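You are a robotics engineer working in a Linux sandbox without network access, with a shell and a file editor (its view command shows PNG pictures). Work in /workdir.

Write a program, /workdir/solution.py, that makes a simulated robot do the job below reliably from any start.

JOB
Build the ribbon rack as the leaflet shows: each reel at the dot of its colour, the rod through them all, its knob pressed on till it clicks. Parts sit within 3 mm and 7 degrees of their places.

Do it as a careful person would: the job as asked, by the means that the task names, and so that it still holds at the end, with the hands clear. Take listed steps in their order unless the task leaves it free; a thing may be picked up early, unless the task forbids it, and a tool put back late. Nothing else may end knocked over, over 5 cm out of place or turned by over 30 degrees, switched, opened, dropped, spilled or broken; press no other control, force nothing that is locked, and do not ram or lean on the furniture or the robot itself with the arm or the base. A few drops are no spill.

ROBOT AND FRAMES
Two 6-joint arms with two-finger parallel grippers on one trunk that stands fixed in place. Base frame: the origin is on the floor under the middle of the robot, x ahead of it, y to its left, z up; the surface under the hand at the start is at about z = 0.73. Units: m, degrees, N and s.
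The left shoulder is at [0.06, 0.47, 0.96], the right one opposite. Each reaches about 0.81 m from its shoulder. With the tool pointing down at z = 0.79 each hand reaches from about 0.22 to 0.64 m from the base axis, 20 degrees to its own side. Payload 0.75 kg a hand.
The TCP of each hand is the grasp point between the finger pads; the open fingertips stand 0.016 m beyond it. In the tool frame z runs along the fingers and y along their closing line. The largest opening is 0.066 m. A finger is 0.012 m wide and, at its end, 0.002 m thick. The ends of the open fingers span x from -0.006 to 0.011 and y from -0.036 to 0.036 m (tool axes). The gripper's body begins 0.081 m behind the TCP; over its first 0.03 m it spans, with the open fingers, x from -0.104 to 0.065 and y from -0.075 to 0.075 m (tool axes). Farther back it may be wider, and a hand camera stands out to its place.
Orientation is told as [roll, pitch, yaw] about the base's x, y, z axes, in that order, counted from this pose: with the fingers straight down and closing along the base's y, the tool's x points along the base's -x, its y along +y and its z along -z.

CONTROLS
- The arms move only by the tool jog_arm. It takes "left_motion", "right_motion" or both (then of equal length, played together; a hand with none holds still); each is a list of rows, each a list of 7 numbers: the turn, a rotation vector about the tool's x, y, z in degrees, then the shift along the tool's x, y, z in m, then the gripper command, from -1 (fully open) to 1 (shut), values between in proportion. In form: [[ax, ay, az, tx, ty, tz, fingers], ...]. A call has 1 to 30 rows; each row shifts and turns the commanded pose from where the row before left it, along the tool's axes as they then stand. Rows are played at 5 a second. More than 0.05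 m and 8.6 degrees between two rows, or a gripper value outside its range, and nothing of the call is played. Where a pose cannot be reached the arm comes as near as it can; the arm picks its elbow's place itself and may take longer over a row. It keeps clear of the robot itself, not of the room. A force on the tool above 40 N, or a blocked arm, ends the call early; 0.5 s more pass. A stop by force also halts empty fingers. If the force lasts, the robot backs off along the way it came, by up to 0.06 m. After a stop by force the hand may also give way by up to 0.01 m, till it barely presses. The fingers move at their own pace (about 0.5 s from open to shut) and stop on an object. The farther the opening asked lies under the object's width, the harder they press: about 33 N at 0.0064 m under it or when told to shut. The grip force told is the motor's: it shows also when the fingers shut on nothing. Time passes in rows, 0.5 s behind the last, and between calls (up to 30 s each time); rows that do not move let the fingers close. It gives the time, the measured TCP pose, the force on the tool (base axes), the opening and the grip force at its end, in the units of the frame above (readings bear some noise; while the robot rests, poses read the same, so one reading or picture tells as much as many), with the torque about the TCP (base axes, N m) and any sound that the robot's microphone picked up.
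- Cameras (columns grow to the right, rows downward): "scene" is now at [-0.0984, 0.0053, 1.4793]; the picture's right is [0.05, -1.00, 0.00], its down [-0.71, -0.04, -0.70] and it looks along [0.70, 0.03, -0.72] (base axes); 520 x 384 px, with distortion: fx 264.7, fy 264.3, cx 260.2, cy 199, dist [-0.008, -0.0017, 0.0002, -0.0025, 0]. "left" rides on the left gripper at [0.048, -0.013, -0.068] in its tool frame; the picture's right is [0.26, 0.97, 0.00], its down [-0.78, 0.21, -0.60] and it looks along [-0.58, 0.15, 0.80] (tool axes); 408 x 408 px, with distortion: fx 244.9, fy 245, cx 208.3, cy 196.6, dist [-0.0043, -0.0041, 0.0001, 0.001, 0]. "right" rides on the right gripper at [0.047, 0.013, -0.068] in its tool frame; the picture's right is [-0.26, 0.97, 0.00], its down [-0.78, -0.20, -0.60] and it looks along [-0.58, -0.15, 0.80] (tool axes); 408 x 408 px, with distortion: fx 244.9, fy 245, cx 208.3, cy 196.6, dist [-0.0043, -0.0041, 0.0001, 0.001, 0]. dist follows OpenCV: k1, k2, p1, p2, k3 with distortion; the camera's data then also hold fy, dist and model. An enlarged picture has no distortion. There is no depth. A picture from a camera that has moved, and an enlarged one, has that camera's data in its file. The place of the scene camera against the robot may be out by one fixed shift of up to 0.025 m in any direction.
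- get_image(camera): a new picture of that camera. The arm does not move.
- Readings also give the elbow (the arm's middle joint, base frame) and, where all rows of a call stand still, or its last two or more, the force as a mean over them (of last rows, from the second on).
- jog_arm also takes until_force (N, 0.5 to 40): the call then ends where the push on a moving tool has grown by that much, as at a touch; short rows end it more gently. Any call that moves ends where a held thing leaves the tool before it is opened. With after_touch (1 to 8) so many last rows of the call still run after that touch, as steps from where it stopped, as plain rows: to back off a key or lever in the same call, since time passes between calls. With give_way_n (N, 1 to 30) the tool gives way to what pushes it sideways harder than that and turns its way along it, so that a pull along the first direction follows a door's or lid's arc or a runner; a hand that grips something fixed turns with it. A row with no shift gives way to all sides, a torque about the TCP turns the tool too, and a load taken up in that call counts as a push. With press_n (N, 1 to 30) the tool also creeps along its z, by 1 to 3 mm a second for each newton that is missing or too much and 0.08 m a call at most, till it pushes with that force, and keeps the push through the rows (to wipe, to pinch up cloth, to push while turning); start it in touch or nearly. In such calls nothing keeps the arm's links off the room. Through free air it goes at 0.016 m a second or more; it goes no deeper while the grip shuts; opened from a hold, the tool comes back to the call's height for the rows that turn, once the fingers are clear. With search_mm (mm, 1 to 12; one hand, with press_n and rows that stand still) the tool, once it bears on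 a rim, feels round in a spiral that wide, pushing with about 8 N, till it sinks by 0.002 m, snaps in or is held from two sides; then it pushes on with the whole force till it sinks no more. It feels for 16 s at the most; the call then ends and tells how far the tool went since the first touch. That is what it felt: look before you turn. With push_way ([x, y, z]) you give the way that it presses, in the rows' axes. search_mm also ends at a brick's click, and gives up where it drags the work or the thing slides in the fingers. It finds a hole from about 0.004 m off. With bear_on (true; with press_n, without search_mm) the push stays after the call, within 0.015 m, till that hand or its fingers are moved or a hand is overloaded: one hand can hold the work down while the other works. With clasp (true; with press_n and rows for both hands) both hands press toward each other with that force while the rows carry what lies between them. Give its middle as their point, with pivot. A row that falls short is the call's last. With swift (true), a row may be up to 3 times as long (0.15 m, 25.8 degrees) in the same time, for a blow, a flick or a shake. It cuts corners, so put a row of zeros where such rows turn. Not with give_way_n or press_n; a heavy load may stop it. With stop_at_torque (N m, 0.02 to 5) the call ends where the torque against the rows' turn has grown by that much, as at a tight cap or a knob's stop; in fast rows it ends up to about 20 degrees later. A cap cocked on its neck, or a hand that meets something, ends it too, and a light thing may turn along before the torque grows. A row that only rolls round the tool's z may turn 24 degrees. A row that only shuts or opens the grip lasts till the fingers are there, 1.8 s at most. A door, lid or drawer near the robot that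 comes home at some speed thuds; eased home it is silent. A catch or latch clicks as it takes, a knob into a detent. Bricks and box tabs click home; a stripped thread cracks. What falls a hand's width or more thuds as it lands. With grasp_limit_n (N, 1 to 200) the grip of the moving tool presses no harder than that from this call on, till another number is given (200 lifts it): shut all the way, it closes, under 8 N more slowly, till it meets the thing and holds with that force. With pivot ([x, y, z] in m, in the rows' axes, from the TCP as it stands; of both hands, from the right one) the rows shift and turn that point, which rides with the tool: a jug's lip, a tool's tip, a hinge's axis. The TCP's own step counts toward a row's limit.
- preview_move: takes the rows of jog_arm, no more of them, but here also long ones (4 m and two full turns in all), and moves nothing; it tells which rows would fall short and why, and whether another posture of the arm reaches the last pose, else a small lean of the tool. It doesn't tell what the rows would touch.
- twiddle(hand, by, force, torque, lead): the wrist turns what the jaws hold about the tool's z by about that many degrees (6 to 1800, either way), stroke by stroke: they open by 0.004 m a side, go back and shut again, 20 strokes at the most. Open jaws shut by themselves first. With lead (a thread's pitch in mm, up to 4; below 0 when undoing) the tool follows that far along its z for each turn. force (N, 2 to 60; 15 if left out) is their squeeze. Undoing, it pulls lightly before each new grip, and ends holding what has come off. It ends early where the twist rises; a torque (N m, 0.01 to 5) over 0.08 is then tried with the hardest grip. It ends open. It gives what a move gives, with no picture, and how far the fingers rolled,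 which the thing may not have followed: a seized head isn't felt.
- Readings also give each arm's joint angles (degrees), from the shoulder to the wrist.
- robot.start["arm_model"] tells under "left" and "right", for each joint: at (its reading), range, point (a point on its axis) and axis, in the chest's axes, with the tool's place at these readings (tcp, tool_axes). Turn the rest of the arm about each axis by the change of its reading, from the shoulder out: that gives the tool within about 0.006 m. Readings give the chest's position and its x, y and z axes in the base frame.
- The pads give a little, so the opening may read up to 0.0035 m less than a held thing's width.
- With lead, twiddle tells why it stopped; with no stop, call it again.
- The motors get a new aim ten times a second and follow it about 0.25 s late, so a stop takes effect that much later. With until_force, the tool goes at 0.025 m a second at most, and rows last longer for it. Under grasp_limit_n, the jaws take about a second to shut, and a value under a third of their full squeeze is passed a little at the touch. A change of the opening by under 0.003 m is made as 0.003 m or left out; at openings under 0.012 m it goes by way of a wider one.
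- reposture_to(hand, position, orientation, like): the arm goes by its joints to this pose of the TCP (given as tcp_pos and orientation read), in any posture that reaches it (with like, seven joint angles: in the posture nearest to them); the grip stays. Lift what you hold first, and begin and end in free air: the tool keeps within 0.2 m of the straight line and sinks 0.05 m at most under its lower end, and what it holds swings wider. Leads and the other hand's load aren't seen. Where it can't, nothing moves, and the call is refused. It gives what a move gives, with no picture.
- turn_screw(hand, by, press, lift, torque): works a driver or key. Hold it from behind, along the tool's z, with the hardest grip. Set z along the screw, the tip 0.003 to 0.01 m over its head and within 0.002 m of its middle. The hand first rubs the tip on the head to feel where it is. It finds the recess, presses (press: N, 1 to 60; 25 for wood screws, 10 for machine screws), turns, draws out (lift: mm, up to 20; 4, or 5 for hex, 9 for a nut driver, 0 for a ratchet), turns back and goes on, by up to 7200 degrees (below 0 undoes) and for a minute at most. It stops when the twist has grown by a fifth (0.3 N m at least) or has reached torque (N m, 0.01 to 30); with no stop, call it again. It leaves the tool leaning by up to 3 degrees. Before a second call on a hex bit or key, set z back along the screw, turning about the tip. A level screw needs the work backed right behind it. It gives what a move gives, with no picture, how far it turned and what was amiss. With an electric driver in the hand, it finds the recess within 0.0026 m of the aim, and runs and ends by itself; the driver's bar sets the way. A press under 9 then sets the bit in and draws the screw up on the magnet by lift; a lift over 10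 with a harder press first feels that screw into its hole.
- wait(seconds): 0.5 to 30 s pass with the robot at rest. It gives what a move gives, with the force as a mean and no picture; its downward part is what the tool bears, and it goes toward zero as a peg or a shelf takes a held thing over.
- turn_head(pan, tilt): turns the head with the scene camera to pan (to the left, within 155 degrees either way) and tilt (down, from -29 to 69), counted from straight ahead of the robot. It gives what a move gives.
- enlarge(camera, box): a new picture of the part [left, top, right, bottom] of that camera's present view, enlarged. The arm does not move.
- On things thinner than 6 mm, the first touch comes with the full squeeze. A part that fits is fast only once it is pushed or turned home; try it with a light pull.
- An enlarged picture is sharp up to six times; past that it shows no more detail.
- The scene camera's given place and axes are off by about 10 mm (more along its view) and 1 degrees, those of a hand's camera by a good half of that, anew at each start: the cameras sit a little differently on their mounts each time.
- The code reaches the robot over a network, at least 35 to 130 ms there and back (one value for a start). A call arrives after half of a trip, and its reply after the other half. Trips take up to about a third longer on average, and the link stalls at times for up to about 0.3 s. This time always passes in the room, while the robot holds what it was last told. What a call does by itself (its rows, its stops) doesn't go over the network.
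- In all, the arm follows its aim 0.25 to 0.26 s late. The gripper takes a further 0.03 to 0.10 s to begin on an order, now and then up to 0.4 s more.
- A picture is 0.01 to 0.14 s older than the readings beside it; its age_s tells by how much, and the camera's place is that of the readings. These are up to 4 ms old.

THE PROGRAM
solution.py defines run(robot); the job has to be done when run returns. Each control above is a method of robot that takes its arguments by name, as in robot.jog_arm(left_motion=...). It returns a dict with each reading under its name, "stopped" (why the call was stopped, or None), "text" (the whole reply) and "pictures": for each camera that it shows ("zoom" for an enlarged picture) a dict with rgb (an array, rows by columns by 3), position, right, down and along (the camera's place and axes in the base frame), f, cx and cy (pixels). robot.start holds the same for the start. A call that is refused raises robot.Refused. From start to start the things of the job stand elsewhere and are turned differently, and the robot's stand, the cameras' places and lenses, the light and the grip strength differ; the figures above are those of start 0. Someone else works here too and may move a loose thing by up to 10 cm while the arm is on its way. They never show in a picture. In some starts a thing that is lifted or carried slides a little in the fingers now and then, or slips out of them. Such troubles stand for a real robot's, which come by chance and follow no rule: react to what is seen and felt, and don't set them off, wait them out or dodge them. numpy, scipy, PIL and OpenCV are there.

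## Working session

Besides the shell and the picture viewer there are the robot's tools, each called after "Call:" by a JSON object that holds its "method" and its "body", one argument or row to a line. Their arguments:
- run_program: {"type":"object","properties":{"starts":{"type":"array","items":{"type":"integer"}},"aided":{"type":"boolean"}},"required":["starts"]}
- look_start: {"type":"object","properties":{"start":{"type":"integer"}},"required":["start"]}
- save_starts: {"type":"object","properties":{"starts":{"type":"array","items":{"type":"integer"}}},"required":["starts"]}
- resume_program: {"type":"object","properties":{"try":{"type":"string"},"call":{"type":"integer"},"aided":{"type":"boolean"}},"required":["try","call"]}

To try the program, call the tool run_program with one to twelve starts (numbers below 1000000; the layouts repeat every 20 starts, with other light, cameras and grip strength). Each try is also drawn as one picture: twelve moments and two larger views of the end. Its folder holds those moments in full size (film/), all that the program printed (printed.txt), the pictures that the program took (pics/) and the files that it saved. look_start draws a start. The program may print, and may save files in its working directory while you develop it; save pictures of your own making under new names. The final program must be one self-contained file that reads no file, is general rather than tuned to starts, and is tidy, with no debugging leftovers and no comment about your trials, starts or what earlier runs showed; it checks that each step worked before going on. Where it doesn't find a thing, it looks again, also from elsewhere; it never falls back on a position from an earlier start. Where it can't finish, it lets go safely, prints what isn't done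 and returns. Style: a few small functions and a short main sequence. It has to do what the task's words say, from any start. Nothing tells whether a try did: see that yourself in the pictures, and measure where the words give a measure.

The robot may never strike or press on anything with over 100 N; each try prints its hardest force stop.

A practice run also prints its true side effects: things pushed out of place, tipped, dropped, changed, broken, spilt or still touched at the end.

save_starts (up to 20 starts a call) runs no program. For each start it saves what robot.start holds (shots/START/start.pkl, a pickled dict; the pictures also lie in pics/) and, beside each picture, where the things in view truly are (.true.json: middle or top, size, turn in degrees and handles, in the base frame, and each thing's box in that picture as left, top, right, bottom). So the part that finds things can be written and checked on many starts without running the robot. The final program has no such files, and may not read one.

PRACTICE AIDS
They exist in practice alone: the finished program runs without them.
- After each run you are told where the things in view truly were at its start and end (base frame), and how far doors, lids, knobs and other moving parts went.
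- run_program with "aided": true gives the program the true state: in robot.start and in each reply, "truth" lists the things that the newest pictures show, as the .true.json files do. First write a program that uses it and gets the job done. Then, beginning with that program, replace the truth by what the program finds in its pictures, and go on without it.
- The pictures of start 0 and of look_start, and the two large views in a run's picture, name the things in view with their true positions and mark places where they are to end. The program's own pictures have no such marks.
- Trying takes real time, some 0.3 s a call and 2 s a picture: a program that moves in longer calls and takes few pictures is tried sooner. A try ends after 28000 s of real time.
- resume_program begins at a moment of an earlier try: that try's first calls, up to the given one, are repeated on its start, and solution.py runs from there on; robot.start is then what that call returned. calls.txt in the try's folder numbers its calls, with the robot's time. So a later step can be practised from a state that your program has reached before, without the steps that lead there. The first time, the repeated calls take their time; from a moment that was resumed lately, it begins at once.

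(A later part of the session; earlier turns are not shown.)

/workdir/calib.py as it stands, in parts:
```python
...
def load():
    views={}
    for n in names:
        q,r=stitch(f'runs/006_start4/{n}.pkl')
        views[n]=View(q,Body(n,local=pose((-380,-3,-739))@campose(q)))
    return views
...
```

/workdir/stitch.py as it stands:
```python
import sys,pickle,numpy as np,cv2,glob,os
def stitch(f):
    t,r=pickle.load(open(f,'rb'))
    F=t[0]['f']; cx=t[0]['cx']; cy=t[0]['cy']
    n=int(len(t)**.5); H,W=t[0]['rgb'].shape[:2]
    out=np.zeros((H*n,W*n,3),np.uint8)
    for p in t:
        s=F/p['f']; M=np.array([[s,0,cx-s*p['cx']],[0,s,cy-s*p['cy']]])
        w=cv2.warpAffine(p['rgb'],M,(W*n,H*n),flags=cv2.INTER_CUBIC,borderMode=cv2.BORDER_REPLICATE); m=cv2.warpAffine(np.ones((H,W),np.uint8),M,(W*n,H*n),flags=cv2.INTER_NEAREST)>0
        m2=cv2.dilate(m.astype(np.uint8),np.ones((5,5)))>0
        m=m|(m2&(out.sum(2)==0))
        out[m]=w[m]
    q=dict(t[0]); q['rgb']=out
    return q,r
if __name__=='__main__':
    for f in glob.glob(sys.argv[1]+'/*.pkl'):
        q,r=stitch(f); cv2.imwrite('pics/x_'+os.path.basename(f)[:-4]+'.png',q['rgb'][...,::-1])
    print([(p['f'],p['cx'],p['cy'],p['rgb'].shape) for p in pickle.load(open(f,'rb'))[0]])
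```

```bash
cd /workdir && cat src/a_head.py src/b_shapes.py src/c_kit.py
```

```text
"""Builds the ribbon rack: ends, dividers, reels, rod, knob and rails, in the leaflet's order.

The arms' own readings are too coarse for the fits, so every grasp and placement is steered by
eye: 3-D models of the mat, the parts and the fingers are fitted to the edges in the pictures.
Lengths are in millimetres and angles in degrees, except where the robot's controls are called.
"""
import cv2
import numpy as np
from scipy.spatial import ConvexHull
from scipy.spatial.transform import Rotation

X, Y, Z = np.eye(3)


# ---------------------------------------------------------------- poses

def pose(at=(0, 0, 0), turn=(0, 0, 0)):
    """A 4 x 4 pose from a position and a rotation vector."""
    T = np.eye(4)
    T[:3, :3] = cv2.Rodrigues(np.radians(np.array(turn, float)))[0]
    T[:3, 3] = at
    return T


def turned(axis, angle):
    return pose(turn=np.asarray(axis) * angle)


def inverse(T):
    out = np.eye(4)
    out[:3, :3] = T[:3, :3].T
    out[:3, 3] = -T[:3, :3].T @ T[:3, 3]
    return out


def carry(T, points):
    return np.asarray(points, float) @ T[:3, :3].T + T[:3, 3]


def twist(T):
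    """Position and rotation vector of a pose, as six numbers."""
    return np.r_[T[:3, 3], Rotation.from_matrix(T[:3, :3]).as_rotvec(degrees=True)]


def unit(v):
    return v / np.maximum(np.linalg.norm(v, axis=-1, keepdims=True), 1e-9)


# ---------------------------------------------------------------- shapes

PAINTS = {
    'unknown': (128, 128, 128), 'mat': (72, 88, 122), 'wood': (225, 178, 120), 'slot': (85, 60, 35),
    'white': (220, 210, 200), 'brown': (135, 82, 55), 'steel': (205, 200, 200), 'black': (42, 38, 38),
    'hole': (128, 128, 128), 'dot': (128, 128, 128), 'red': (205, 52, 48), 'pink': (235, 145, 185),
    'yellow': (230, 180, 50), 'green': (55, 140, 80), 'blue': (45, 85, 175), 'purple': (125, 68, 165),
}
PAINT_NAMES = list(PAINTS)
PAINT_RGB = np.array(list(PAINTS.values()), float)
UNKNOWN, MAT, HOLE, DOT = (PAINT_NAMES.index(n) for n in ('unknown', 'mat', 'hole', 'dot'))


class Solid:
    """A convex piece of one colour, with points along its edges."""

    def __init__(self, corners, paint, spacing=1.5):
        corners = np.array(corners, float)
        hull = ConvexHull(corners)
        self.paint = PAINT_NAMES.index(paint)
        self.corners = corners[hull.vertices]
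        self.planes = hull.equations[np.unique(hull.equations.round(4) + 0.0, axis=0, return_index=True)[1]]
        self.middle = (corners.min(0) + corners.max(0)) / 2
        self.radius = np.linalg.norm(corners - self.middle, axis=1).max()
        edges = []
        for i, face in enumerate(hull.simplices):
            for k, j in enumerate(hull.neighbors[i]):
                first, second = hull.equations[i, :3], hull.equations[j, :3]
                if j < i or first @ second > 0.9999:
                    continue
                a, b = corners[np.delete(face, k)]
                length = np.linalg.norm(b - a)
                if length > 0.5:
                    n = int(np.ceil(length / spacing))
                    points = a + np.outer((np.arange(n) + 0.5) / n, b - a)
                    edges.append(np.c_[points, np.tile(np.r_[(b - a) / length, first, second], (n, 1))])
        self.edges = np.vstack(edges)
        self.cloud = np.vstack([self.corners, self.edges[:, :3]])
        self.cloud = self.cloud[np.unique(np.floor(self.cloud / 4), axis=0, return_index=True)[1]]

    def hit(self, eye, rays):
        """Distances along the rays to the solid, and the faces that they meet."""
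        slope = rays @ self.planes[:, :3].T
        with np.errstate(divide='ignore', invalid='ignore'):
            t = -(self.planes[:, :3] @ eye + self.planes[:, 3]) / slope
        entries = np.where(slope < 0, t, -np.inf)
        face = entries.argmax(1)
        near = entries[np.arange(len(rays)), face]
        far = np.where(slope >= 0, t, np.inf).min(1)
        return np.where((near < far) & (near > 0), near, np.inf), face


def box(xs, ys, zs, paint, spacing=1.5):
    return Solid([(x, y, z) for x in xs for y in ys for z in zs], paint, spacing)


def prism(outline, ys, paint):
    """An outline in x and z, drawn out along y."""
    return Solid([(x, y, z) for x, z in outline for y in ys], paint)


def lathe(profile, paint, axis='y', at=(0, 0, 0), sides=32):
    """A round piece from (place along the axis, radius) pairs."""
    a = (np.arange(sides) + 0.5) * 2 * np.pi / sides
    grow = 2 / (1 + np.cos(np.pi / sides))
    points = np.vstack([np.c_[r * grow * np.cos(a), np.full(sides, s), r * grow * np.sin(a)] for s, r in profile])
    return Solid((points if axis == 'y' else points[:, [0, 2, 1]]) + at, paint)


class Body:
    """A rigid thing that rides on its parent."""

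    def __init__(self, name, solids=(), parent=None, local=None):
        self.name, self.parent = name, parent
        self.local = np.eye(4) if local is None else local
        self.shape(solids)

    def shape(self, solids):
        self.solids = list(solids)
        drawn = [s.edges for s in self.solids if s.paint != UNKNOWN]
        self.edges = np.vstack(drawn) if drawn else np.zeros((0, 12))
        self.middles = np.array([s.middle for s in self.solids]).reshape(-1, 3)
        self.radii = np.array([s.radius for s in self.solids])

    @property
    def world(self):
        return self.local if self.parent is None else self.parent.world @ self.local

    def within(self, other):
        return inverse(other.world) @ self.world

    def ride_on(self, parent):
        self.local, self.parent = self.within(parent), parent

    def rides_on(self, other):
        return self is other or (self.parent is not None and self.parent.rides_on(other))


class Bulk:
    """Bodies frozen in one frame, to measure how near they come to others."""

    def __init__(self, bodies, frame=np.eye(4)):
        placed = [(inverse(frame) @ body.world, solid) for body in bodies for solid in body.solids]
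        self.planes = [solid.planes @ inverse(T) for T, solid in placed]
        self.middles = np.array([carry(T, solid.middle) for T, solid in placed])
        self.radii = np.array([solid.radius for _, solid in placed])
        self.corners = np.vstack([carry(T, solid.corners[::len(solid.corners) // 24 + 1]) for T, solid in placed])
        self.cloud = np.vstack([carry(T, solid.cloud) for T, solid in placed])

    def distance(self, points, most):
        squares = (points ** 2).sum(1) - 2 * self.middles @ points.T + (self.middles ** 2).sum(1)[:, None]
        near = squares < (self.radii[:, None] + most) ** 2
        for k in np.flatnonzero(near.any(1)):
            most = min(most, (points[near[k]] @ self.planes[k][:, :3].T + self.planes[k][:, 3]).max(1).min())
        return most

    def gap(self, T, other, most=12):
        """The distance to the other bulk when this one's frame is at T, up to `most`."""
        return self.distance(carry(inverse(T), other.cloud), other.distance(carry(T, self.corners), most))


# ---------------------------------------------------------------- the kit

MAT_HEIGHT = 739.0
SLOT_PITCH, SLOT_FLOOR, BASE_TOP, AXLE = 34.0, 20.0, 32.0, 60.0
ROD_TIP, ROD_NECK, ROD_BUTT = 122.0, -104.0, -122.0
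COLOURS = ('red', 'pink', 'yellow', 'blue', 'purple', 'green')


def plate_shape(paint):
    outline = [(-22, 0), (22, 0), (22, 48), (16, 54), (-16, 54), (-22, 48)]
    return [prism(outline, (-3, 3), paint), lathe([(-3.05, 4.9), (3.05, 4.9)], 'hole', at=(0, 0, 40), sides=20)]


def end_shape():
    pins = [lathe([(24, 2.5), (33, 2.5), (36, 1.2)], 'steel', 'z', (x, 0, 0), 12) for x in (-50, 50)]
    return plate_shape('brown') + [box((-58, 58), (-3, 3), (12.6, 24), 'brown')] + pins


def reel_shape(colour):
    flanges = [lathe([(y * 12, 28), (y * 10.4, 28)], 'white') for y in (-1, 1)]
    rings = [lathe([(-12 - out, r), (12 + out, r)], paint)
             for out, r, paint in ((0.04, 21.9, colour), (0.08, 14, 'white'), (0.12, 8, 'hole'))]
    return flanges + [lathe([(-10.4, 26.7), (10.4, 26.7)], colour)] + rings


def rod_shape():
    return [lathe([(ROD_NECK, 3), (ROD_TIP - 8, 3), (ROD_TIP, 1.2)], 'steel', sides=16),
            lathe([(ROD_BUTT, 8.5), (ROD_BUTT + 3, 11), (ROD_NECK - 2, 11), (ROD_NECK, 9)], 'brown', sides=24)]


def knob_shape():
    return [lathe([(-11, 10), (-10, 11), (8, 11), (11, 8)], 'red', sides=24)]


def rail_shape():
    holes = [lathe([(-4.05, 3.5), (4.05, 3.5)], 'hole', 'z', (0, y, 0), 16) for y in (-102, 102)]
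    return [box((-6, 6), (-114, 114), (-4, 4), 'brown')] + holes


def base_shape(dots=('dot',) * 6):
    solids = [box((-62, 62), (-125, 125), (2, BASE_TOP), 'wood')]
    solids += [box((-22.3, 22.3), slot_y(k) + np.array([-3.3, 3.3]), (31.9, 32.05), 'slot') for k in range(7)]
    for k, paint in enumerate(dots):
        y = slot_y(k + 0.5)
        solids.append(lathe([(31.9, 6.5), (32.05, 6.5)], paint, 'z', (-34, y, 0), 20))
        solids += [prism([(s * 9.5, 32), (s * 24, 32), (s * 24, 39.3), (s * 20.8, 39.3)], (y - 11, y + 11), 'wood')
                   for s in (-1, 1)]
    return solids


def slot_y(k):
    return (k - 3) * SLOT_PITCH


def mat_body():
    """The mat with its grid and the holders; the origin is in the middle of its top."""
    solids = [box((-164.7, 164.7), (-439.7, 439.7), zs, paint, 3) for zs, paint in (((-0.8, 0), 'mat'), ((-9, -0.8), 'wood'))]
    solids += [box((63.2, 127.2), (-411.8, -179.8), (0, 10), 'wood'), box((-101.8, -37.8), (-359.9, -229.9), (0, 10), 'wood')]
    solids += [box((-62, -38), (y - 7, y + 7), (0, 18), 'unknown') for y in (-76, 70)]
    solids += [box((x - 8, x + 8), (y - 6, y + 6), (0, 7), 'unknown') for x in (-97.7, -141.9) for y in (-60, 60)]
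    solids += [box((x - 22, x + 22), (y - 12, y + 12), (0, 7), 'unknown') for x, y in REEL_STANDS]
    solids.append(box((-138, -110), (201, 221), (0, 5), 'unknown'))
    mat = Body('mat', solids, local=pose((400, 0, MAT_HEIGHT)))
    grid = [(x, y, 0, *Y, *Z, *Z) for x in range(-150, 151, 50) for y in range(-424, 425, 3)]
    grid += [(x, y, 0, *X, *Z, *Z) for y in range(-425, 426, 50) for x in range(-149, 150, 3)]
    mat.edges = np.vstack([mat.edges, grid])
    return mat


REEL_STANDS = [(x, y) for x in (-40.5, 84.5) for y in (230.3, 305.3, 380.3)]


class Kit:
    """Every thing of the job, first where the mat's holders would have it."""

    def __init__(self):
        self.mat = mat = mat_body()
        leaflet = prism([(200, -9), (330, -9), (330, 260), (290, 260)], (-215, 215), 'unknown')
        self.table = Body('table', [box((-185, 200), (-470, 460), (-40, -9), 'wood', 500), leaflet], mat)
        self.base = Body('base', base_shape(), mat, pose((70, 0, 0)))
        self.ends = [Body('end', end_shape(), mat, pose((-69.8, y, 0))) for y in (-249.9, -339.9)]
        self.dividers = [Body('divider', plate_shape('white'), mat, pose((95.2, -199.8 - 48 * k, 0))) for k in range(5)]
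        self.reels = [Body('reel', reel_shape('dot'), mat, pose((x, y, 28))) for x, y in REEL_STANDS]
        self.rod = Body('rod', rod_shape(), mat, pose((-50.4, -0.5, 16.5)))
        self.knob = Body('knob', knob_shape(), mat, pose((-124, 211.4, 11)))
        self.rails = [Body('rail', rail_shape(), mat, pose((x, 0, 11))) for x in (-97.7, -141.9)]
        self.parts = self.ends + self.dividers + self.reels + [self.rod, self.knob] + self.rails
        self.things = [mat, self.base] + self.parts


def finger_shape(side):
    """One finger, with its tip's inner face at y = 0."""
    corners = [(x, y, 16) for x in (-2.1, 7.8) for y in (-0.1, 1.7)]
    corners += [(19, 5.8, -45.6), (19.9, 29.5, -46.1), (-23.3, 5.8, -42.6), (-23.3, 29.5, -42.6)]
    return [Solid(np.array(corners) * (1, side, 1), 'black', 1.0),
            lathe([(side * 5, 13), (side * 34, 13)], 'unknown', at=(17, 0, -49), sides=10),
            box((-25, 22), (side * 5, side * 40), (-81, -42), 'unknown')]


def palm_shape():
    """The gripper's body, its bracket, the camera and the wrist, in the tool's frame."""
    return [box((-30, 35), (-75, 75), (-150, -81), 'unknown'), box((-106, -30), (-26, 26), (-150, -81), 'unknown'),
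            box((35, 66), (-30, 30), (-105, -60), 'unknown'), box((-35, 35), (-35, 35), (-235, -150), 'unknown')]
```

```bash
cd /workdir && cat src/d_vision.py
```

```text
# ---------------------------------------------------------------- fitting the shapes to pictures

class View:
    """One picture, freed of distortion, and the camera body that took it."""

    def __init__(self, picture, camera):
        self.camera = camera
        self.f, self.centre = picture['f'], np.array([picture['cx'], picture['cy']])
        rgb = np.ascontiguousarray(picture['rgb'])
        if 'dist' in picture:
            lens = np.array([[self.f, 0, self.centre[0]], [0, picture['fy'], self.centre[1]], [0, 0, 1]])
            ideal = lens.copy()
            ideal[1, 1] = self.f
            maps = cv2.initUndistortRectifyMap(lens, np.array(picture['dist'], float), None, ideal,
                                               rgb.shape[1::-1], cv2.CV_32FC1)
            rgb = cv2.remap(rgb, *maps, cv2.INTER_CUBIC, borderMode=cv2.BORDER_REPLICATE)
        self.rgb = rgb.astype(np.float32)
        self.size = np.array(rgb.shape[1::-1])

    def project(self, points):
        """Pixels of points given in the camera's frame."""
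        return self.f * points[..., :2] / np.maximum(points[..., 2:], 1e-3) + self.centre

    def inside(self, pixels, margin=2):
        return ((pixels > margin) & (pixels < self.size - 1 - margin)).all(-1)

    def colours(self, pixels):
        flat = pixels.reshape(len(pixels), -1, 2).astype(np.float32)
        found = cv2.remap(self.rgb, flat[..., 0], flat[..., 1], cv2.INTER_LINEAR, borderMode=cv2.BORDER_REPLICATE)
        return found.reshape(pixels.shape[:-1] + (3,))

    def cast(self, bodies, pixels):
        """Distance, paint, face normal and body number of what the model shows at these pixels."""
        rays = unit(np.c_[(pixels - self.centre) / self.f, np.ones(len(pixels))])
        depth = np.full(len(rays), np.inf)
        paint, owner = np.full(len(rays), UNKNOWN), np.full(len(rays), -1)
        normal = np.zeros((len(rays), 3))
        for number, body in enumerate(bodies):
            if not body.solids:
                continue
            T = self.camera.within(body)
            eye, local = T[:3, 3], rays @ T[:3, :3].T
            offsets = body.middles - eye
            grazing = (offsets ** 2).sum(1) - body.radii ** 2
            near = offsets @ local.T > np.where(grazing > 0, np.sqrt(np.abs(grazing)), -np.inf)[:, None]
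            for solid, mask in zip(body.solids, near):
                which = np.flatnonzero(mask)
                if len(which):
                    t, face = solid.hit(eye, local[which])
                    closer = t < depth[which]
                    which = which[closer]
                    depth[which], paint[which], owner[which] = t[closer], solid.paint, number
                    normal[which] = solid.planes[face[closer], :3] @ T[:3, :3]
        return depth, paint, normal, owner


class Marks:
    """The points on the model's edges that a view should show, and where the picture has them."""

    def __init__(self, view, bodies, wanted, gap=4):
        self.view, self.bodies = view, bodies
        rows = np.vstack([self.candidates(n, body, gap) for n, body in enumerate(bodies) if body in wanted])
        owner, point, pixel, across, distance, line = (rows[:, 0].astype(int), rows[:, 1:4], rows[:, 4:6],
                                                      rows[:, 6:8], rows[:, 8], rows[:, 9] > 0)
        probes = pixel + across * np.array([0, -0.5, 0.5, -2.2, 2.2])[:, None, None]
        depth, paint, normal, _ = (a.reshape((5, len(rows)) + a.shape[1:])
                                   for a in view.cast(bodies, probes.reshape(-1, 2)))
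        seen = (depth[:3].max(0) > distance - 0.6) & (depth[0] > distance - 0.6)
        steady = (paint[1] == paint[3]) & (paint[2] == paint[4]) & (paint[1:3] != UNKNOWN).all(0)
        crease = (paint[1] == paint[2]) & ((normal[1] * normal[2]).sum(1) < 0.8)
        shows = np.where(line, (paint == MAT).all(0), (paint[1] != paint[2]) | crease)
        keep = seen & steady & shows
        self.owner, self.point, self.across, self.line = owner[keep], point[keep], across[keep], line[keep]
        self.sides = paint[1:3, keep]
        self.plain = ~self.line & (crease[keep] | np.isin(self.sides, (HOLE, DOT)).any(0))

    def candidates(self, number, body, gap):
        T = body.within(self.view.camera)
        sight = inverse(T)[:3, 3] - body.edges[:, :3]
        first, second = body.edges[:, 6:9], body.edges[:, 9:12]
        faces = (first * sight).sum(1) > 0, (second * sight).sum(1) > 0
        bend = (first * second).sum(1)
        edges = body.edges[(faces[0] != faces[1]) | (faces[0] & faces[1] & ((bend < 0.8) | (bend > 0.9999)))]
        at = carry(T, edges[:, :3])
        pixel = self.view.project(at)
        along = self.view.project(at + edges[:, 3:6] @ T[:3, :3].T * 0.1) - pixel
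        across = unit(along[:, ::-1] * (1, -1))
        long_enough = np.linalg.norm(along, axis=1) * at[:, 2] / self.view.f > 0.025
        rows = np.c_[np.full(len(at), number), edges[:, :3], pixel, across, np.linalg.norm(at, axis=1),
                     (edges[:, 6:9] * edges[:, 9:12]).sum(1) > 0.9999]
        rows = rows[self.view.inside(pixel, 4) & (at[:, 2] > 15) & long_enough]
        cell = np.floor(rows[:, 4:6] / (gap * (1 + rows[:, 9:10]))) @ (1, 4096)
        return rows[np.unique(cell * 64 + np.floor(np.abs(rows[:, 6]) * 3), return_index=True)[1]]

    def in_camera(self):
        frames = np.array([body.within(self.view.camera) for body in self.bodies])[self.owner]
        return np.einsum('nij,nj->ni', frames[:, :3, :3], self.point) + frames[:, :3, 3]

    def way(self):
        """The change of colour expected across each edge; brightness counts little, since shade alters it."""
        expected = np.log(PAINT_RGB[self.sides[1]] + 25) - np.log(PAINT_RGB[self.sides[0]] + 25)
        return unit(expected - 0.75 * expected.mean(1, keepdims=True))

    def search(self, reach):
        """Looks up to `reach` pixels to both sides of each point for an edge of the expected colours."""
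        pixel = self.view.project(self.in_camera())
        steps = np.arange(-2 * reach - 6, 2 * reach + 7) / 2
        line = pixel[:, None] + steps[:, None] * self.across[:, None]
        along = self.across[:, None, ::-1] * (1, -1)
        rgb = sum(self.view.colours(line + k * along) for k in (-1.2, 0, 1.2)) / 3
        log = np.log(rgb + 25)
        before, after = (log[:, 1:-11] + log[:, 3:-9]) / 2, (log[:, 9:-3] + log[:, 11:-1]) / 2
        way, change = self.way(), after - before
        score = np.einsum('nsc,nc->ns', change, way)
        score -= 0.5 * np.linalg.norm(hue(change) - hue(way)[:, None] * score[..., None], axis=2)
        slope = np.abs(np.einsum('nsc,nc->ns', rgb[:, 7:-5] - rgb[:, 5:-7], unit(
            change[np.arange(len(score)), score.argmax(1)])))
        plain_slope = np.linalg.norm(rgb[:, 7:-5] - rgb[:, 5:-7], axis=2)
        ridge = (log[:, 6:-6] - np.maximum(before, after)).mean(2) * 6
        score = np.where(self.plain[:, None], np.linalg.norm(log[:, 8:-4] - log[:, 4:-8], axis=2) * 0.6, score)
        score = np.where(self.line[:, None], ridge, score)
        slope = np.where(self.plain[:, None], plain_slope, slope)
        slope = np.where(self.line[:, None], (2 * log[:, 6:-6] - before - after).mean(2), slope)
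        steps = steps[6:-6]
        rows = np.arange(len(score))
        best = (score * (1 - 0.3 * (steps / reach) ** 2)).argmax(1)
        strength = score[rows, best]
        close = np.abs(np.arange(len(steps)) - best[:, None]) <= 3
        peak = np.where(close, slope, -np.inf).argmax(1)
        inner = np.clip(peak, 1, len(steps) - 2)
        a, b, c = (slope[rows, inner + k] for k in (-1, 0, 1))
        shift = steps[inner] + 0.5 * np.clip((a - c) / np.minimum(2 * (a - 2 * b + c), -1e-6), -1, 1)
        self.found = pixel + shift[:, None] * self.across
        self.weight = np.clip((strength - 0.06) / 0.15, 0, 1) * (peak == inner)
        self.weight *= np.where(self.plain, 0.4 * (reach <= 4), 1) * self.view.inside(self.found)

    def misses(self):
        return ((self.view.project(self.in_camera()) - self.found) * self.across).sum(1)

    def slopes(self, free):
        """How each miss changes as each free body shifts and turns in its own frame."""
        at = self.in_camera()
        pull = np.c_[self.across, -(self.across * at[:, :2]).sum(1) / at[:, 2]] * self.view.f / at[:, 2:]
        blocks = []
        for body in free:
            T = body.within(self.view.camera)
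            sign = np.array([b.rides_on(body) for b in self.bodies])[self.owner] * 1.0
            sign -= self.view.camera.rides_on(body)
            blocks.append(sign[:, None] * np.c_[pull @ T[:3, :3],
                                                np.radians(np.cross(at - T[:3, 3], pull) @ T[:3, :3])])
        return np.hstack(blocks)


def sweep(view, bodies, wanted, body, locals_, width):
    """Puts the body at the one of these local poses where the picture's contrasts fit best; returns the score."""
    marks = Marks(view, bodies, wanted, max(5, width))
    use = ~marks.plain & ~marks.line
    if use.sum() < 8:
        return 0.0
    use = np.flatnonzero(use)[::use.sum() // 400 + 1]
    at, across, way = marks.in_camera()[use], marks.across[use], marks.way()[use]
    T = body.parent.within(view.camera) if body.parent else inverse(view.camera.world)
    moves = T @ locals_ @ inverse(T @ body.local)
    if view.camera.rides_on(body):
        moves = np.linalg.inv(moves)
    log = cv2.GaussianBlur(np.log(view.rgb + 25), (0, 0), width * 0.6)
    scores = []
    for chunk in np.array_split(moves, len(moves) // 500 + 1):
        pixel = view.project(at @ chunk[:, :3, :3].transpose(0, 2, 1) + chunk[:, None, :3, 3])
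        after, before = (cv2.remap(log, (pixel + s * width * across).astype(np.float32), None, cv2.INTER_LINEAR)
                         for s in (1, -1))
        scores.append((np.tanh(((after - before) * way).sum(2) / 0.35) * view.inside(pixel, width)).mean(1))
    scores = np.concatenate(scores)
    body.local = np.array(locals_[scores.argmax()])
    return scores.max()


def variations(*ranges):
    """Poses for all combinations of six ranges, each given as (half its width, its step) or 0."""
    axes = [np.arange(-r[0], r[0] + 1e-6, r[1]) if r else [0.0] for r in ranges]
    steps = np.stack(np.meshgrid(*axes), -1).reshape(-1, 6)
    poses = np.tile(np.eye(4), (len(steps), 1, 1))
    poses[:, :3, :3] = Rotation.from_rotvec(steps[:, 3:], degrees=True).as_matrix()
    poses[:, :3, 3] = steps[:, :3]
    return poses


def hue(log):
    return log - log.mean(-1, keepdims=True)


class Fit:
    """Moves the free bodies, each within its given spread, till the model's edges lie on the pictures'."""

    def __init__(self, views, bodies, free, wanted=None, reaches=(12, 7, 4, 3)):
        self.free = list(free)
        start = [body.local.copy() for body in free]
        firmness = 1 / np.maximum(np.concatenate(list(free.values())), 1e-3) ** 2
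        for reach in reaches:
            self.marks = [Marks(view, bodies, wanted or bodies, 6 if reach > 4 else 4) for view in views]
            self.marks = [m for m in self.marks if len(m.owner)]
            for m in self.marks:
                m.search(reach)
            for scale in np.array([0.6, 0.35, 0.2, 0.15]) * reach:
                matrix = np.diag(firmness)
                vector = firmness * np.concatenate([twist(inverse(s) @ b.local) for s, b in zip(start, free)])
                for m in self.marks:
                    miss, slopes = m.misses(), m.slopes(self.free)
                    weight = m.weight / (1 + (miss / scale) ** 2) ** 2 / max(1, scale) ** 2
                    matrix += slopes.T @ (slopes * weight[:, None])
                    vector += slopes.T @ (miss * weight)
                for body, step in zip(free, -np.linalg.solve(matrix, vector).reshape(-1, 6)):
                    body.local = body.local @ pose(step[:3], step[3:])
        self.covariance = np.linalg.inv(matrix)

    def agreement(self, *bodies):
        """The share of these bodies' edge points that the pictures bear out, and their number."""
        good = total = 0
        for m in self.marks:
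            mine = np.isin(m.owner, [n for n, b in enumerate(m.bodies) if b in bodies or not bodies]) & ~m.plain
            good += (mine & (m.weight > 0.3) & (np.abs(m.misses()) < 1.2)).sum()
            total += mine.sum()
        return good / max(total, 1), total

    def spread(self, body):
        k = 6 * self.free.index(body)
        return np.sqrt(np.diag(self.covariance)[k:k + 6])
```

```bash
cd /workdir && cat src/e_arm.py src/f_eyes.py
```

```text
# ---------------------------------------------------------------- the arms

FINGERS_DOWN = np.diag([-1.0, 1.0, -1.0, 1.0])
UPPER_ARM, FOREARM, WRIST = np.array([60.0, 0, 300]), 300.0, 200.0
LONGEST_SPAN, FULL_OPENING = 600.0, 66.0
JOINT_LOW, JOINT_HIGH = np.array([-170, -100, 5, -170, 0, -170]), np.array([170, 68, 170, 170, 122, 170])
DEAD_BAND = np.array([0.28, 0.7, 0.4, 0.1, 0.1, 0.15])
STIFFNESS = np.array([1.0, 6.0, 5.1, 0.23, 0.84, 0.24])


def links(side, q):
    """The frames of the six joints and of the tool; side is 1 for the left arm and -1 for the right."""
    frames = [pose((60, 470 * side, 960), (0, 0, -side * q[0]))]
    for at, axis, angle in (((0, 0, 0), Y, q[1]), (UPPER_ARM, Y, q[2]), (FOREARM * Z, -side * Z, q[3]),
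                            ((0, 0, 0), Y, q[4]), ((0, 0, 0), -side * Z, q[5]), (WRIST * Z, Z, 0)):
        frames.append(frames[-1] @ pose(at, axis * angle))
    return frames


def joints_for(side, T):
    """Joint angles for one or many tool poses, and the distance from the shoulder to the wrist."""
    wrist = T[..., :3, 3] - WRIST * T[..., :3, 2] - (60, 470 * side, 960)
    upper, span = np.linalg.norm(UPPER_ARM), np.linalg.norm(wrist, axis=-1)
    bend = np.arccos(np.clip((span ** 2 - upper ** 2 - FOREARM ** 2) / (2 * upper * FOREARM), -1, 1))
    lean = np.arctan2(np.hypot(wrist[..., 0], wrist[..., 1]), wrist[..., 2])
    lean -= np.arctan2(FOREARM * np.sin(bend), upper + FOREARM * np.cos(bend))
    offset, swing = np.arctan2(UPPER_ARM[0], UPPER_ARM[2]), np.arctan2(wrist[..., 1], wrist[..., 0])
    R = Rotation.from_euler('yz', np.stack([lean + bend, swing], -1).reshape(-1, 2)).inv().as_matrix()
    R = R.reshape(T.shape[:-2] + (3, 3)) @ T[..., :3, :3]
    roll, spin = np.arctan2(R[..., 1, 2], R[..., 0, 2]), np.arctan2(R[..., 2, 1], -R[..., 2, 0])
    pitch = np.arccos(np.clip(R[..., 2, 2], -1, 1))
    return np.degrees(np.stack([-side * swing, lean - offset, bend + offset, -side * roll, pitch, -side * spin], -1)), span


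def jacobian(side, q):
    """Shift and turn of the tool, in its own frame, for a degree of each joint."""
    frames = links(side, q)
    back = inverse(frames[-1])
    columns = []
    for frame, axis in zip(frames, (-side * Z, Y, Y, -side * Z, Y, -side * Z)):
        local = back @ frame
        way = local[:3, :3] @ axis
        columns.append(np.r_[np.radians(np.cross(local[:3, 3], way)), way])
    return np.array(columns).T


def read_pose(reply, name):
    T = np.eye(4)
    T[:3, :3] = Rotation.from_euler('xyz', reply[name + '_orientation'], degrees=True).as_matrix()
    T[:3, 3] = np.array(reply[name + '_tcp_pos']) * 1000
    return T @ FINGERS_DOWN


def camera_pose(picture):
    T = np.eye(4)
    T[:3, :3] = Rotation.from_matrix(np.c_[picture['right'], picture['down'], picture['along']]).as_matrix()
    T[:3, 3] = np.array(picture['position']) * 1000
    return T


def between(A, B, share):
    step = twist(inverse(A) @ B) * share
    return A @ pose(step[:3], step[3:])


def apart(A, B):
    """The distance and the angle between two poses."""
    step = twist(inverse(A) @ B)
    return np.linalg.norm(step[:3]), np.linalg.norm(step[3:])


class Arm:
    """One arm. `hand` is where the hand truly is, from the readings and what the pictures have taught."""

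    def __init__(self, robot, name, side):
        self.robot, self.name, self.side = robot, name, side
        self.hand = Body('hand', palm_shape())
        self.fingers = [Body('finger', finger_shape(s), self.hand) for s in (-1, 1)]
        self.bodies = [self.hand] + self.fingers
        picture = robot.start['pictures'][name]
        self.camera = Body('camera', (), self.hand, inverse(read_pose(robot.start, name)) @ camera_pose(picture))
        self.errors = np.zeros(10)
        self.doubt = np.diag([1, 1, 1, 2, 2, 3, 20, 20, 3, 1.5]) ** 2
        self.rest, self.seen_at = np.zeros(6), np.eye(4)
        self.width = FULL_OPENING
        self.take_reading(robot.start)
        self.aim = self.q.copy()

    @property
    def stand(self):
        return pose(self.errors[6:9], self.errors[9] * Z)

    def joints(self, T):
        """The readings at which the hand would truly be at T."""
        return joints_for(self.side, inverse(self.stand) @ T)[0] - self.errors[:6]

    def tool(self, q):
        return self.stand @ links(self.side, q + self.errors[:6])[-1]

    def take_reading(self, reply):
        self.q = joints_for(self.side, read_pose(reply, self.name))[0]
        self.opening = reply[self.name + '_opening'] * 1000
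        self.force = np.array(reply[self.name + '_wrist_force'])
        self.squeeze = reply[self.name + '_finger_force']
        T = self.tool(self.q)
        distance, angle = apart(self.seen_at, T)
        rest = self.rest * np.exp(-(distance / 80) ** 2 - (angle / 25) ** 2)
        self.hand.local = T @ pose(rest[:3], rest[3:])
        for finger, s in zip(self.fingers, (-1, 1)):
            finger.local = pose(s * self.opening / 2 * Y)

    def error_terms(self):
        T = self.hand.local
        back = T[:3, :3].T
        stand = np.block([[back, (back @ np.radians(np.cross(Z, T[:3, 3])))[:, None]], [np.zeros((3, 3)), back[:, 2:]]])
        return np.c_[jacobian(self.side, self.q), stand]

    def spread(self):
        terms = self.error_terms()
        return np.sqrt(np.diag(terms @ self.doubt @ terms.T)) + (1.5, 1.5, 1.5, 0.5, 0.5, 0.5)

    def learn(self, covariance):
        """Takes the hand's pose, just fitted to a picture, into the model of the readings' errors."""
        terms = self.error_terms()
        noise = 4 * covariance + np.diag([1, 1, 1, 0.08, 0.08, 0.08])
        gain = self.doubt @ terms.T @ np.linalg.inv(terms @ self.doubt @ terms.T + noise)
        self.errors += gain @ twist(inverse(self.tool(self.q)) @ self.hand.local)
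        self.doubt -= gain @ terms @ self.doubt
        self.seen_at = self.tool(self.q)
        self.rest = twist(inverse(self.seen_at) @ self.hand.local)

    def rows(self, aims):
        poses = [links(self.side, q)[-1] for q in [self.aim, *aims]]
        steps = [twist(inverse(a) @ b) for a, b in zip(poses, poses[1:])]
        return [[*map(float, np.r_[s[3:], s[:3] / 1000]), 1 - 2 * float(self.width) / FULL_OPENING] for s in steps]

    def in_steps(self, aims):
        """The aims with more between them where a step is longer than a row may be."""
        out = [self.aim]
        for q in aims:
            before = out[-1]
            n = int(max(np.array(apart(links(self.side, before)[-1], links(self.side, q)[-1])) / (42, 7.5))) + 1
            out += [before + (q - before) * k / n for k in range(1, n + 1)]
        return out[1:]

    def play(self, aims, **options):
        """Commands these joint angles, one row each; returns the reply."""
        aims = self.in_steps(aims)
        for first in range(0, len(aims), 30):
            part = aims[first:first + 30]
            reply = self.robot.jog_arm(**{self.name + '_motion': self.rows(part)}, **options)
            self.aim = np.array(part[-1])
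            self.take_reading(reply)
            if reply['stopped']:
                break
        return reply

    def follow(self, path, bends=None, **options):
        """Moves through these joint angles, each joint commanded ahead by its dead band and its bend."""
        aims, start, before = [], self.q, self.q
        lead = np.clip(self.aim - self.q, -DEAD_BAND, DEAD_BAND)
        for q in path:
            lead = np.clip(lead + 6 * (q - before), -DEAD_BAND, DEAD_BAND)
            aims.append(q + lead)
            before = q
        reply = self.play(aims if bends is None else np.add(aims, bends), **options)
        if bends is None:
            self.aim = self.aim - np.clip(self.aim - self.q - lead, -0.5, 0.5) * (np.abs(self.q - start) > 0.15) * 0.6
        return reply

    def bend(self, force, point):
        """How far the joints must be commanded on to push with this force at this point."""
        back = inverse(self.hand.local)
        push, lever = back[:3, :3] @ force, carry(back, point)
        J = jacobian(self.side, self.q)
        return (np.degrees(push @ J[:3]) + np.cross(lever, push) @ J[3:]) / 1000 / STIFFNESS

    def press(self, stations, point, **options):
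        """Goes through (pose, force, rows) stations, pushing at `point` with each station's force."""
        path, bends, here, bend = [], [], self.hand.local, np.zeros(6)
        for T, force, n in stations:
            after = self.bend(force, point)
            path += [between(here, T, k / n) for k in range(1, n + 1)]
            bends += [bend + (after - bend) * k / n for k in range(1, n + 1)]
            here, bend = T, after
        return self.follow(self.joints(np.array(path)) + self.q - self.joints(self.hand.local), bends, **options)

    def settle(self, T, near=0.8, tries=6):
        """Steps to T till the readings agree with it; returns the distance left."""
        for _ in range(tries):
            if max(apart(self.hand.local, T)) < near:
                break
            self.glide(T, 6)
        return apart(self.hand.local, T)[0]

    def line(self, T, step):
        """Joint angles along the straight way to T, about `step` apart."""
        here = self.hand.local
        distance, angle = apart(here, T)
        n = int(max(distance / step, angle / min(5, step / 2))) + 2
        return self.joints(np.array([between(here, T, k / n) for k in range(1, n + 1)])) + self.q - self.joints(here)

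    def glide(self, T, step=10, **options):
        return self.follow(self.line(T, step), **options)

    def arc(self, q):
        """Joint angles along the joints' own way to q, easing in and out."""
        distance, angle = apart(self.tool(self.q), self.tool(q))
        n = int(max(distance / 28, angle / 5, np.abs(q - self.q).max() / 6)) + 3
        return self.q + np.outer(0.5 - 0.5 * np.cos(np.arange(1, n + 1) * np.pi / n), q - self.q)

    def set_fingers(self, width, **options):
        self.width = width
        return self.play([self.aim] * 2, **options)
# ---------------------------------------------------------------- looking

class Bench:
    """The robot, the kit and what is known of where everything is."""

    def __init__(self, robot):
        self.robot, self.kit = robot, Kit()
        self.left, self.right = self.arms = Arm(robot, 'left', 1), Arm(robot, 'right', -1)
        self.head = Body('head camera', local=camera_pose(robot.start['pictures']['scene']))

    @property
    def bodies(self):
        return [self.kit.table] + self.kit.things + self.left.bodies + self.right.bodies

    def other(self, arm):
        return self.left if arm is self.right else self.right

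    def find_mat(self, picture):
        kit, view = self.kit, View(picture, self.head)
        scene = [kit.table] + kit.things
        around = kit.mat.local @ variations((160, 10), (200, 10), 0, 0, 0, (8, 4))
        sweep(view, [kit.table, kit.mat], [kit.mat], kit.mat, around, 4)
        free = {kit.mat: [20, 20, 0, 0, 0, 3], self.head: [3, 3, 10, 1, 1, 1]}
        Fit([view], scene, free, [kit.mat], (7, 4, 3))
        sweep(view, scene, [kit.base], kit.base, kit.base.local @ variations((90, 6), (140, 7), 0, 0, 0, (32, 4)), 2.5)
        return Fit([view], scene, {**free, kit.base: [10, 10, 0, 0, 0, 5]}, kit.things, (4, 3))

    def calibrate(self, arm, views):
        """Finds how the hand's camera sits from the outline of the fingers."""
        walls = [box((-900, 900), (-900, 900), (300, 310), 'white', 500), box((-310, -300), (-900, 900), (-900, 900), 'white', 500)]
        scene = arm.fingers + [Body('backdrop', walls, arm.hand)]
        given, tries = arm.camera.local, []
        for shift in np.r_[[(0, 0, 0)], 5 * np.eye(3), -5 * np.eye(3)]:
            arm.camera.local = pose(shift) @ given
            fit = Fit(views, scene, {arm.camera: [6, 6, 6, 0.5, 0.5, 0.5]}, arm.fingers, (20, 12, 7, 4, 3))
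            tries.append((fit.agreement()[0], arm.camera.local))
        agreement, arm.camera.local = max(tries, key=lambda t: t[0])
        return agreement

    def view(self, arm):
        return View(self.robot.get_image(camera=arm.name)['pictures'][arm.name], arm.camera)

    def close_view(self, arm, point, size):
        """An enlarged picture, `size` pixels wide, round a point of the world."""
        whole = View(self.robot.start['pictures'][arm.name], arm.camera)
        corner = np.clip(whole.project(carry(inverse(arm.camera.world), point)) - size / 2, 0, whole.size - size)
        left, top = (int(c) for c in corner)
        return View(self.robot.enlarge(camera=arm.name, box=[left, top, left + size, top + size])['pictures']['zoom'], arm.camera)

    def look(self, arm, free=None, views=None):
        """Fits the hand, and the free things with it, to a new picture of its camera."""
        views, spread, things = views or [self.view(arm)], arm.spread(), self.kit.things
        if spread[3:].max() > 1.5:
            turns = arm.camera.local @ variations(0, 0, 0, (10, 1), (10, 1), (6, 2)) @ inverse(arm.camera.local)
            sweep(views[0], self.bodies, things, arm.hand, arm.hand.local @ turns, 5)
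        fit = Fit(views, self.bodies, {arm.hand: spread, **(free or {})}, things)
        if fit.agreement()[0] > 0.5:
            arm.learn(fit.covariance[:6, :6])
        return fit
```

```bash
cd /workdir && cat exp/common.py exp/e6.py dev.py mont.py
```

```text
import pickle
np.set_printoptions(precision=2,suppress=True,linewidth=200)
def tool(at,yaw=0,pitch=0,roll=0):
    return pose(at)@turned(Z,yaw)@turned(Y,-pitch)@turned(X,roll)@FINGERS_DOWN
SHOT=[0]
def shot(name,fit=None,views=None,sc=2):
    for k,m in enumerate(fit.marks if fit else views):
        v=m.view if fit else m
        im=cv2.resize(v.rgb.astype(np.uint8),None,fx=sc,fy=sc,interpolation=cv2.INTER_CUBIC)
        if fit:
            px=v.project(m.in_camera()); ok=(m.weight>0.1)&(np.abs(m.misses())<1.2)
            for p,g in zip(px,ok): cv2.circle(im,tuple(np.round(((p+0.5)*sc-0.5)*16).astype(int)),14,(0,255,0) if g else (255,0,255),-1,cv2.LINE_AA,4)
        SHOT[0]+=1; cv2.imwrite('s%03d_%s.jpg'%(SHOT[0],name),im[...,::-1],[cv2.IMWRITE_JPEG_QUALITY,92])
def go(arm,T): return arm.follow(arm.arc(arm.joints(T)))
def servo(b,arm,target,free=None,n=4,tol=0.3,tag=''):
    for k in range(n):
        f=b.look(arm,free); e=twist(inverse(arm.hand.local)@target())
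        print(' servo',tag,e,np.array(f.agreement()),'lag',arm.aim-arm.q)
        if np.linalg.norm(e[:3])<tol and np.linalg.norm(e[3:])<tol: break
        if k<n-1: arm.glide(target(),5)
    return f
def setup(robot):
    b=Bench(robot); b.find_mat(robot.start['pictures']['scene'])
    for arm in b.arms:
        print('calib',b.calibrate(arm,[View(robot.start['pictures'][arm.name],arm.camera)]))
    M=b.kit.mat.world
    for arm in b.arms:
        for T in (tool((-20,arm.side*200,170),0,10),tool((-60,arm.side*280,150),arm.side*-30,40)):
            go(arm,M@T); f=b.look(arm); print(arm.name,np.array(f.agreement()),arm.errors)
    return b
LOG=[]
_play=Arm.play
def play(self,aims,**o):
    a,q=self.aim.copy(),self.q.copy(); r=_play(self,aims,**o); LOG.append((self.name,a,q,self.aim.copy(),self.q.copy(),None,len(aims),o,self.force)); return r
Arm.play=play
def grab(b,R,d,G,w=24):
    R.width=w
    go(R,d.world@G@pose((0,0,-40))); b.look(R); R.settle(d.world@G@pose((0,0,-30)),1); b.look(R,{d:[1,1,0,0,0,1]})
    R.glide(d.world@G,8); R.settle(d.world@G,0.6); R.set_fingers(0); b.look(R); d.ride_on(R.hand)
    R.glide(pose((0,0,20))@R.hand.local,4); R.glide(pose((0,0,60))@R.hand.local,10)
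def run(robot):
    b=setup(robot); kit=b.kit; R,L=b.right,b.left
    rng=np.random.default_rng(0)
    for d,pitch,slots in ((kit.ends[0],35,(0,)),(kit.dividers[0],50,(1,2))):
      G=tool((-9,0,42),0,pitch); grab(b,R,d,G)
      def see(): return b.look(R,{d:[.5,.2,.5,.2,1,.2],kit.base:[1,1,0,0,0,.5]},[b.view(R)])
      for k in slots:
        s=R.side
        def at(x,y,z,lean,tip,e=(0,0,0)):
            return kit.base.world@pose((-22.3+x+e[0],slot_y(k)+s*(3.3-y)+e[1],BASE_TOP+z),(0,0,e[2]))@turned(X,-s*lean)@turned(Y,-tip)@pose((22,-3*s,0))@inverse(d.local)
        go(R,at(3,1.5,30,7,7)); b.look(R,{kit.base:[3,3,0,0,0,2]})
        for n in range(8):
            e=rng.uniform(-1,1,3)*(1.5,0.9,0.7); c=len(LOG)
            R.glide(at(3,1.5,8,7,7),6); see()
            R.settle(at(3,1.5,2.5,7,7,e),0.8); c=len(LOG)-c
            h=twist(inverse(kit.base.world)@R.hand.local@inverse(at(3,1.5,2.5,7,7))@kit.base.world@pose((-22,slot_y(k),32)))-(-22,slot_y(k),32,0,0,0)
            B=kit.base.world[:3,:3]; F=lambda x,y,z:B@(x,s*y,z)
            R.press([(at(3,1.5,-1,7,7,e),F(0,0,-1.5),3),(at(2,-.5,-2.5,7,7,e),F(0,1.5,-1.5),4),(at(0,0,-5,3,6,e),F(-2,1,-2),4),(at(0,0,-6,0,0,e),F(-2,1,-3),5),(at(.3,.3,-12,0,0,e),F(0,0,-4),5),(at(.3,.3,-12,0,0,e),F(0,0,-4),2)],d.world[:3,3])
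            f=see(); print(k,c,h,'->',twist(d.within(kit.base))-(0,slot_y(k),32,0,0,0),R.force,twist(R.hand.within(d)@inverse(G))[[0,2,4]],twist(kit.base.local)[[0,1,5]])
            if n==7 and k==slots[-1]: break
            R.glide(pose((0,0,20))@R.hand.local,3)
      R.set_fingers(18); d.ride_on(kit.base); R.glide(R.hand.local@pose((0,0,-60)))
import sys,pickle,glob,os
for f in sorted(glob.glob('/workdir/src/[a-y]_*.py')): exec(compile(open(f).read(),f,'exec'))
from stitch import stitch
def campose(p):
    T=np.eye(4); R=np.c_[p['right'],p['down'],p['along']]; u,_,v=np.linalg.svd(R); T[:3,:3]=u@v; T[:3,3]=np.array(p['position'])*1000; return T
def overlay(m,sc=1,found=True):
    im=cv2.resize(m.view.rgb.astype(np.uint8),None,fx=sc,fy=sc,interpolation=cv2.INTER_CUBIC)
    px=m.view.project(m.in_camera())
    ok=(m.weight>0.1)&(np.abs(m.misses())<1.2) if hasattr(m,'found') else np.ones(len(px),bool)
    for p,g in zip(px,ok):
        cv2.circle(im,tuple(np.round(((p+0.5)*sc-0.5)*16).astype(int)),14,(0,255,0) if g else (255,0,255),-1,cv2.LINE_AA,4)
    return im
def save(name,ims,cols=2):
    h=max(i.shape[0] for i in ims); w=max(i.shape[1] for i in ims); rows=(len(ims)+cols-1)//cols
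    M=np.zeros((h*rows,w*cols,3),np.uint8)
    for k,i in enumerate(ims): M[(k//cols)*h:(k//cols)*h+i.shape[0],(k%cols)*w:(k%cols)*w+i.shape[1]]=i
    cv2.imwrite(name,M[...,::-1])
np.set_printoptions(precision=2,suppress=True,linewidth=170)
def plot(series,w=520,h=170,title=''):
    """series: list of (x,y,colour,line)"""
    im=np.full((h,w,3),255,np.uint8)
    xs=np.concatenate([np.asarray(s[0],float) for s in series]); ys=np.concatenate([np.asarray(s[1],float) for s in series])
    x0,x1,y0,y1=np.nanmin(xs),np.nanmax(xs),np.nanmin(ys),np.nanmax(ys)
    P=lambda x,y:(int(45+(x-x0)/(x1-x0+1e-9)*(w-55)),int(h-18-(y-y0)/(y1-y0+1e-9)*(h-28)))
    if y0<0<y1: cv2.line(im,P(x0,0),P(x1,0),(200,200,200))
    if x0<0<x1: cv2.line(im,P(0,y0),P(0,y1),(200,200,200))
    for x,y,c,l in series:
        p=[P(a,b) for a,b in zip(x,y) if np.isfinite(b)]
        if l: cv2.polylines(im,[np.array(p)],False,c,1,cv2.LINE_AA)
        else:
            for q in p: cv2.circle(im,q,2,c,-1)
    for t,q in (('%.2f'%y1,(0,12)),('%.2f'%y0,(0,h-18)),('%.1f'%x0,(45,h-3)),('%.1f'%x1,(w-45,h-3)),(title,(w//2,12))): cv2.putText(im,t,q,0,0.38,(0,0,0))
    cv2.rectangle(im,(0,0),(w-1,h-1),(180,180,180)); return im
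import sys
from PIL import Image
out=sys.argv[1]; cols=int(sys.argv[2]); sc=float(sys.argv[3]); fs=sys.argv[4:]
ims=[Image.open(f).convert('RGB') for f in fs]
ims=[i.resize((int(i.width*sc),int(i.height*sc)),Image.LANCZOS) for i in ims]
w=max(i.width for i in ims);h=max(i.height for i in ims)
rows=(len(ims)+cols-1)//cols
M=Image.new('RGB',(w*cols,h*rows))
for k,i in enumerate(ims): M.paste(i,((k%cols)*w,(k//cols)*h))
M.save(out)
```

View /workdir/start0/pics/000_scene.png

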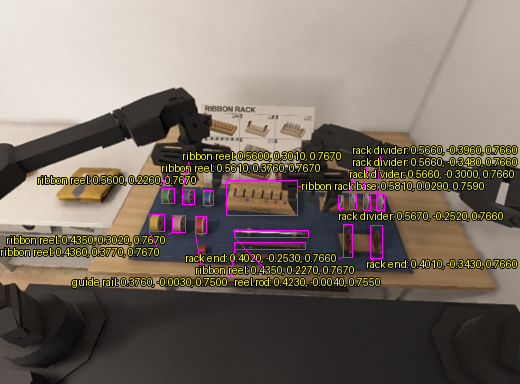

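```bash
cd /workdir && ls runs runs/016* pics | head -120; python3 - <<'E'
import json,glob
for n in range(20):
    t=json.load(open(glob.glob(f'shots/{n}/pics/*scene.true.json')[0]))
    if n==0: print(json.dumps(t)[:2500])
E
```

```text
pics:
all.png
m1.png
m2.png
m3.png
o_base1.png
o_base2.png
o_base3.png
o_base4.png
o_div1.png
o_div2.png
o_end1.png
o_end2.png
o_knob1.png
o_knob2.png
o_reel1.png
o_reel2.png
o_rodhead.png
o_rodtip.png
x_base1.png
x_base2.png
x_base3.png
x_base4.png
x_div1.png
x_div2.png
x_end1.png
x_end2.png
x_f_left_0.png
x_f_left_1.png
x_f_left_2.png
x_f_left_3.png
x_f_left_4.png
x_f_right_0.png
x_f_right_1.png
x_f_right_2.png
x_f_right_3.png
x_f_right_4.png
x_knob1.png
x_knob2.png
x_o1.png
x_o2.png
x_reel1.png
x_reel2.png
x_rodhead.png
x_rodtip.png

runs:
002_start1
003_start0
004_start2
005_start2
006_start4
007_start4
008_start4
009_start4
010_start4
011_start4
012_start4
013_start4
014_start4
015_start4
016_start4

runs/016_start4:
calls.txt
film
film.png
pics
printed.txt
solution.py
{"time_s": 0.0, "things": [{"name": "ribbon rack base", "centre": [0.581, 0.029, 0.759], "size": [0.25, 0.124, 0.04], "yaw": -94.0, "tilt": 0, "foot_top_z": [0.739, 0.778], "box": [226, 180, 297, 215]}, {"name": "rack end", "centre": [0.402, -0.253, 0.766], "size": [0.006, 0.116, 0.054], "yaw": -90.0, "tilt": 0, "foot_top_z": [0.739, 0.793], "box": [343, 224, 352, 257]}, {"name": "rack end", "centre": [0.401, -0.343, 0.766], "size": [0.006, 0.116, 0.054], "yaw": -90.0, "tilt": 0, "foot_top_z": [0.739, 0.793], "box": [370, 225, 382, 258]}, {"name": "rack divider", "centre": [0.567, -0.204, 0.766], "size": [0.006, 0.044, 0.054], "yaw": -90.0, "tilt": 0, "foot_top_z": [0.739, 0.793]}, {"name": "rack divider", "centre": [0.567, -0.252, 0.766], "size": [0.006, 0.044, 0.054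], "yaw": -90.0, "tilt": 0, "foot_top_z": [0.739, 0.793], "box": [338, 195, 343, 208]}, {"name": "rack divider", "centre": [0.566, -0.3, 0.766], "size": [0.006, 0.044, 0.054], "yaw": -90.0, "tilt": 0, "foot_top_z": [0.739, 0.793], "box": [349, 193, 356, 209]}, {"name": "rack divider", "centre": [0.566, -0.348, 0.766], "size": [0.006, 0.044, 0.054], "yaw": -90.0, "tilt": 0, "foot_top_z": [0.739, 0.793], "box": [363, 193, 370, 210]}, {"name": "rack divider", "centre": [0.566, -0.396, 0.766], "size": [0.006, 0.044, 0.054], "yaw": -90.0, "tilt": 0, "foot_top_z": [0.739, 0.793], "box": [376, 194, 384, 210]}, {"name": "ribbon reel", "centre": [0.435, 0.302, 0.767], "size": [0.056, 0.056, 0.024], "yaw": 0.0, "tilt": 90, "foot_top_z": [0.738, 0.796], "box": [172, 215, 185, 232]}, {"name": "ribbon reel", "centre": [0.56, 0.226, 0.767], "size": [0.056, 0.056, 0.024], "yaw": 0.0, "tilt": 90, "foot_top_z": [0.738, 0.796], "box": [203, 190, 213, 205]}, {"name": "ribbon reel", "centre": [0.436, 0.377, 0.767], "size": [0.056, 0.056, 0.024], "yaw": 0.0, "tilt": 90, "foot_top_z": [0.738, 0.796], "box": [149, 214, 164, 231]}, {"name": "ribbon reel", "centre": [0.561, 0.376, 0.767], "size": [0.056, 0.056, 0.024], "yaw": 0.0, "tilt": 90, "foot_top_z": [0.738, 0.796], "box": [161, 188, 174, 203]}, {"name": "ribbon reel", "centre": [0.435, 0.227, 0.767], "size": [0.056, 0.056, 0.024], "yaw": 0.0, "tilt": 90, "foot_top_z": [0.738, 0.796], "box": [195, 216, 206, 233]}, {"name": "ribbon reel", "centre": [0.56, 0.301, 0.767], "size": [0.056, 0.056, 0.024], "yaw": 0.0, "tilt": 90, "foot_top_z": [0.738, 0.796], "box": [182, 189, 194, 204]}, {"name": "reel rod", "centre": [0.423, -0.004, 0.755], "size": [0.022, 0.022, 0.2
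```

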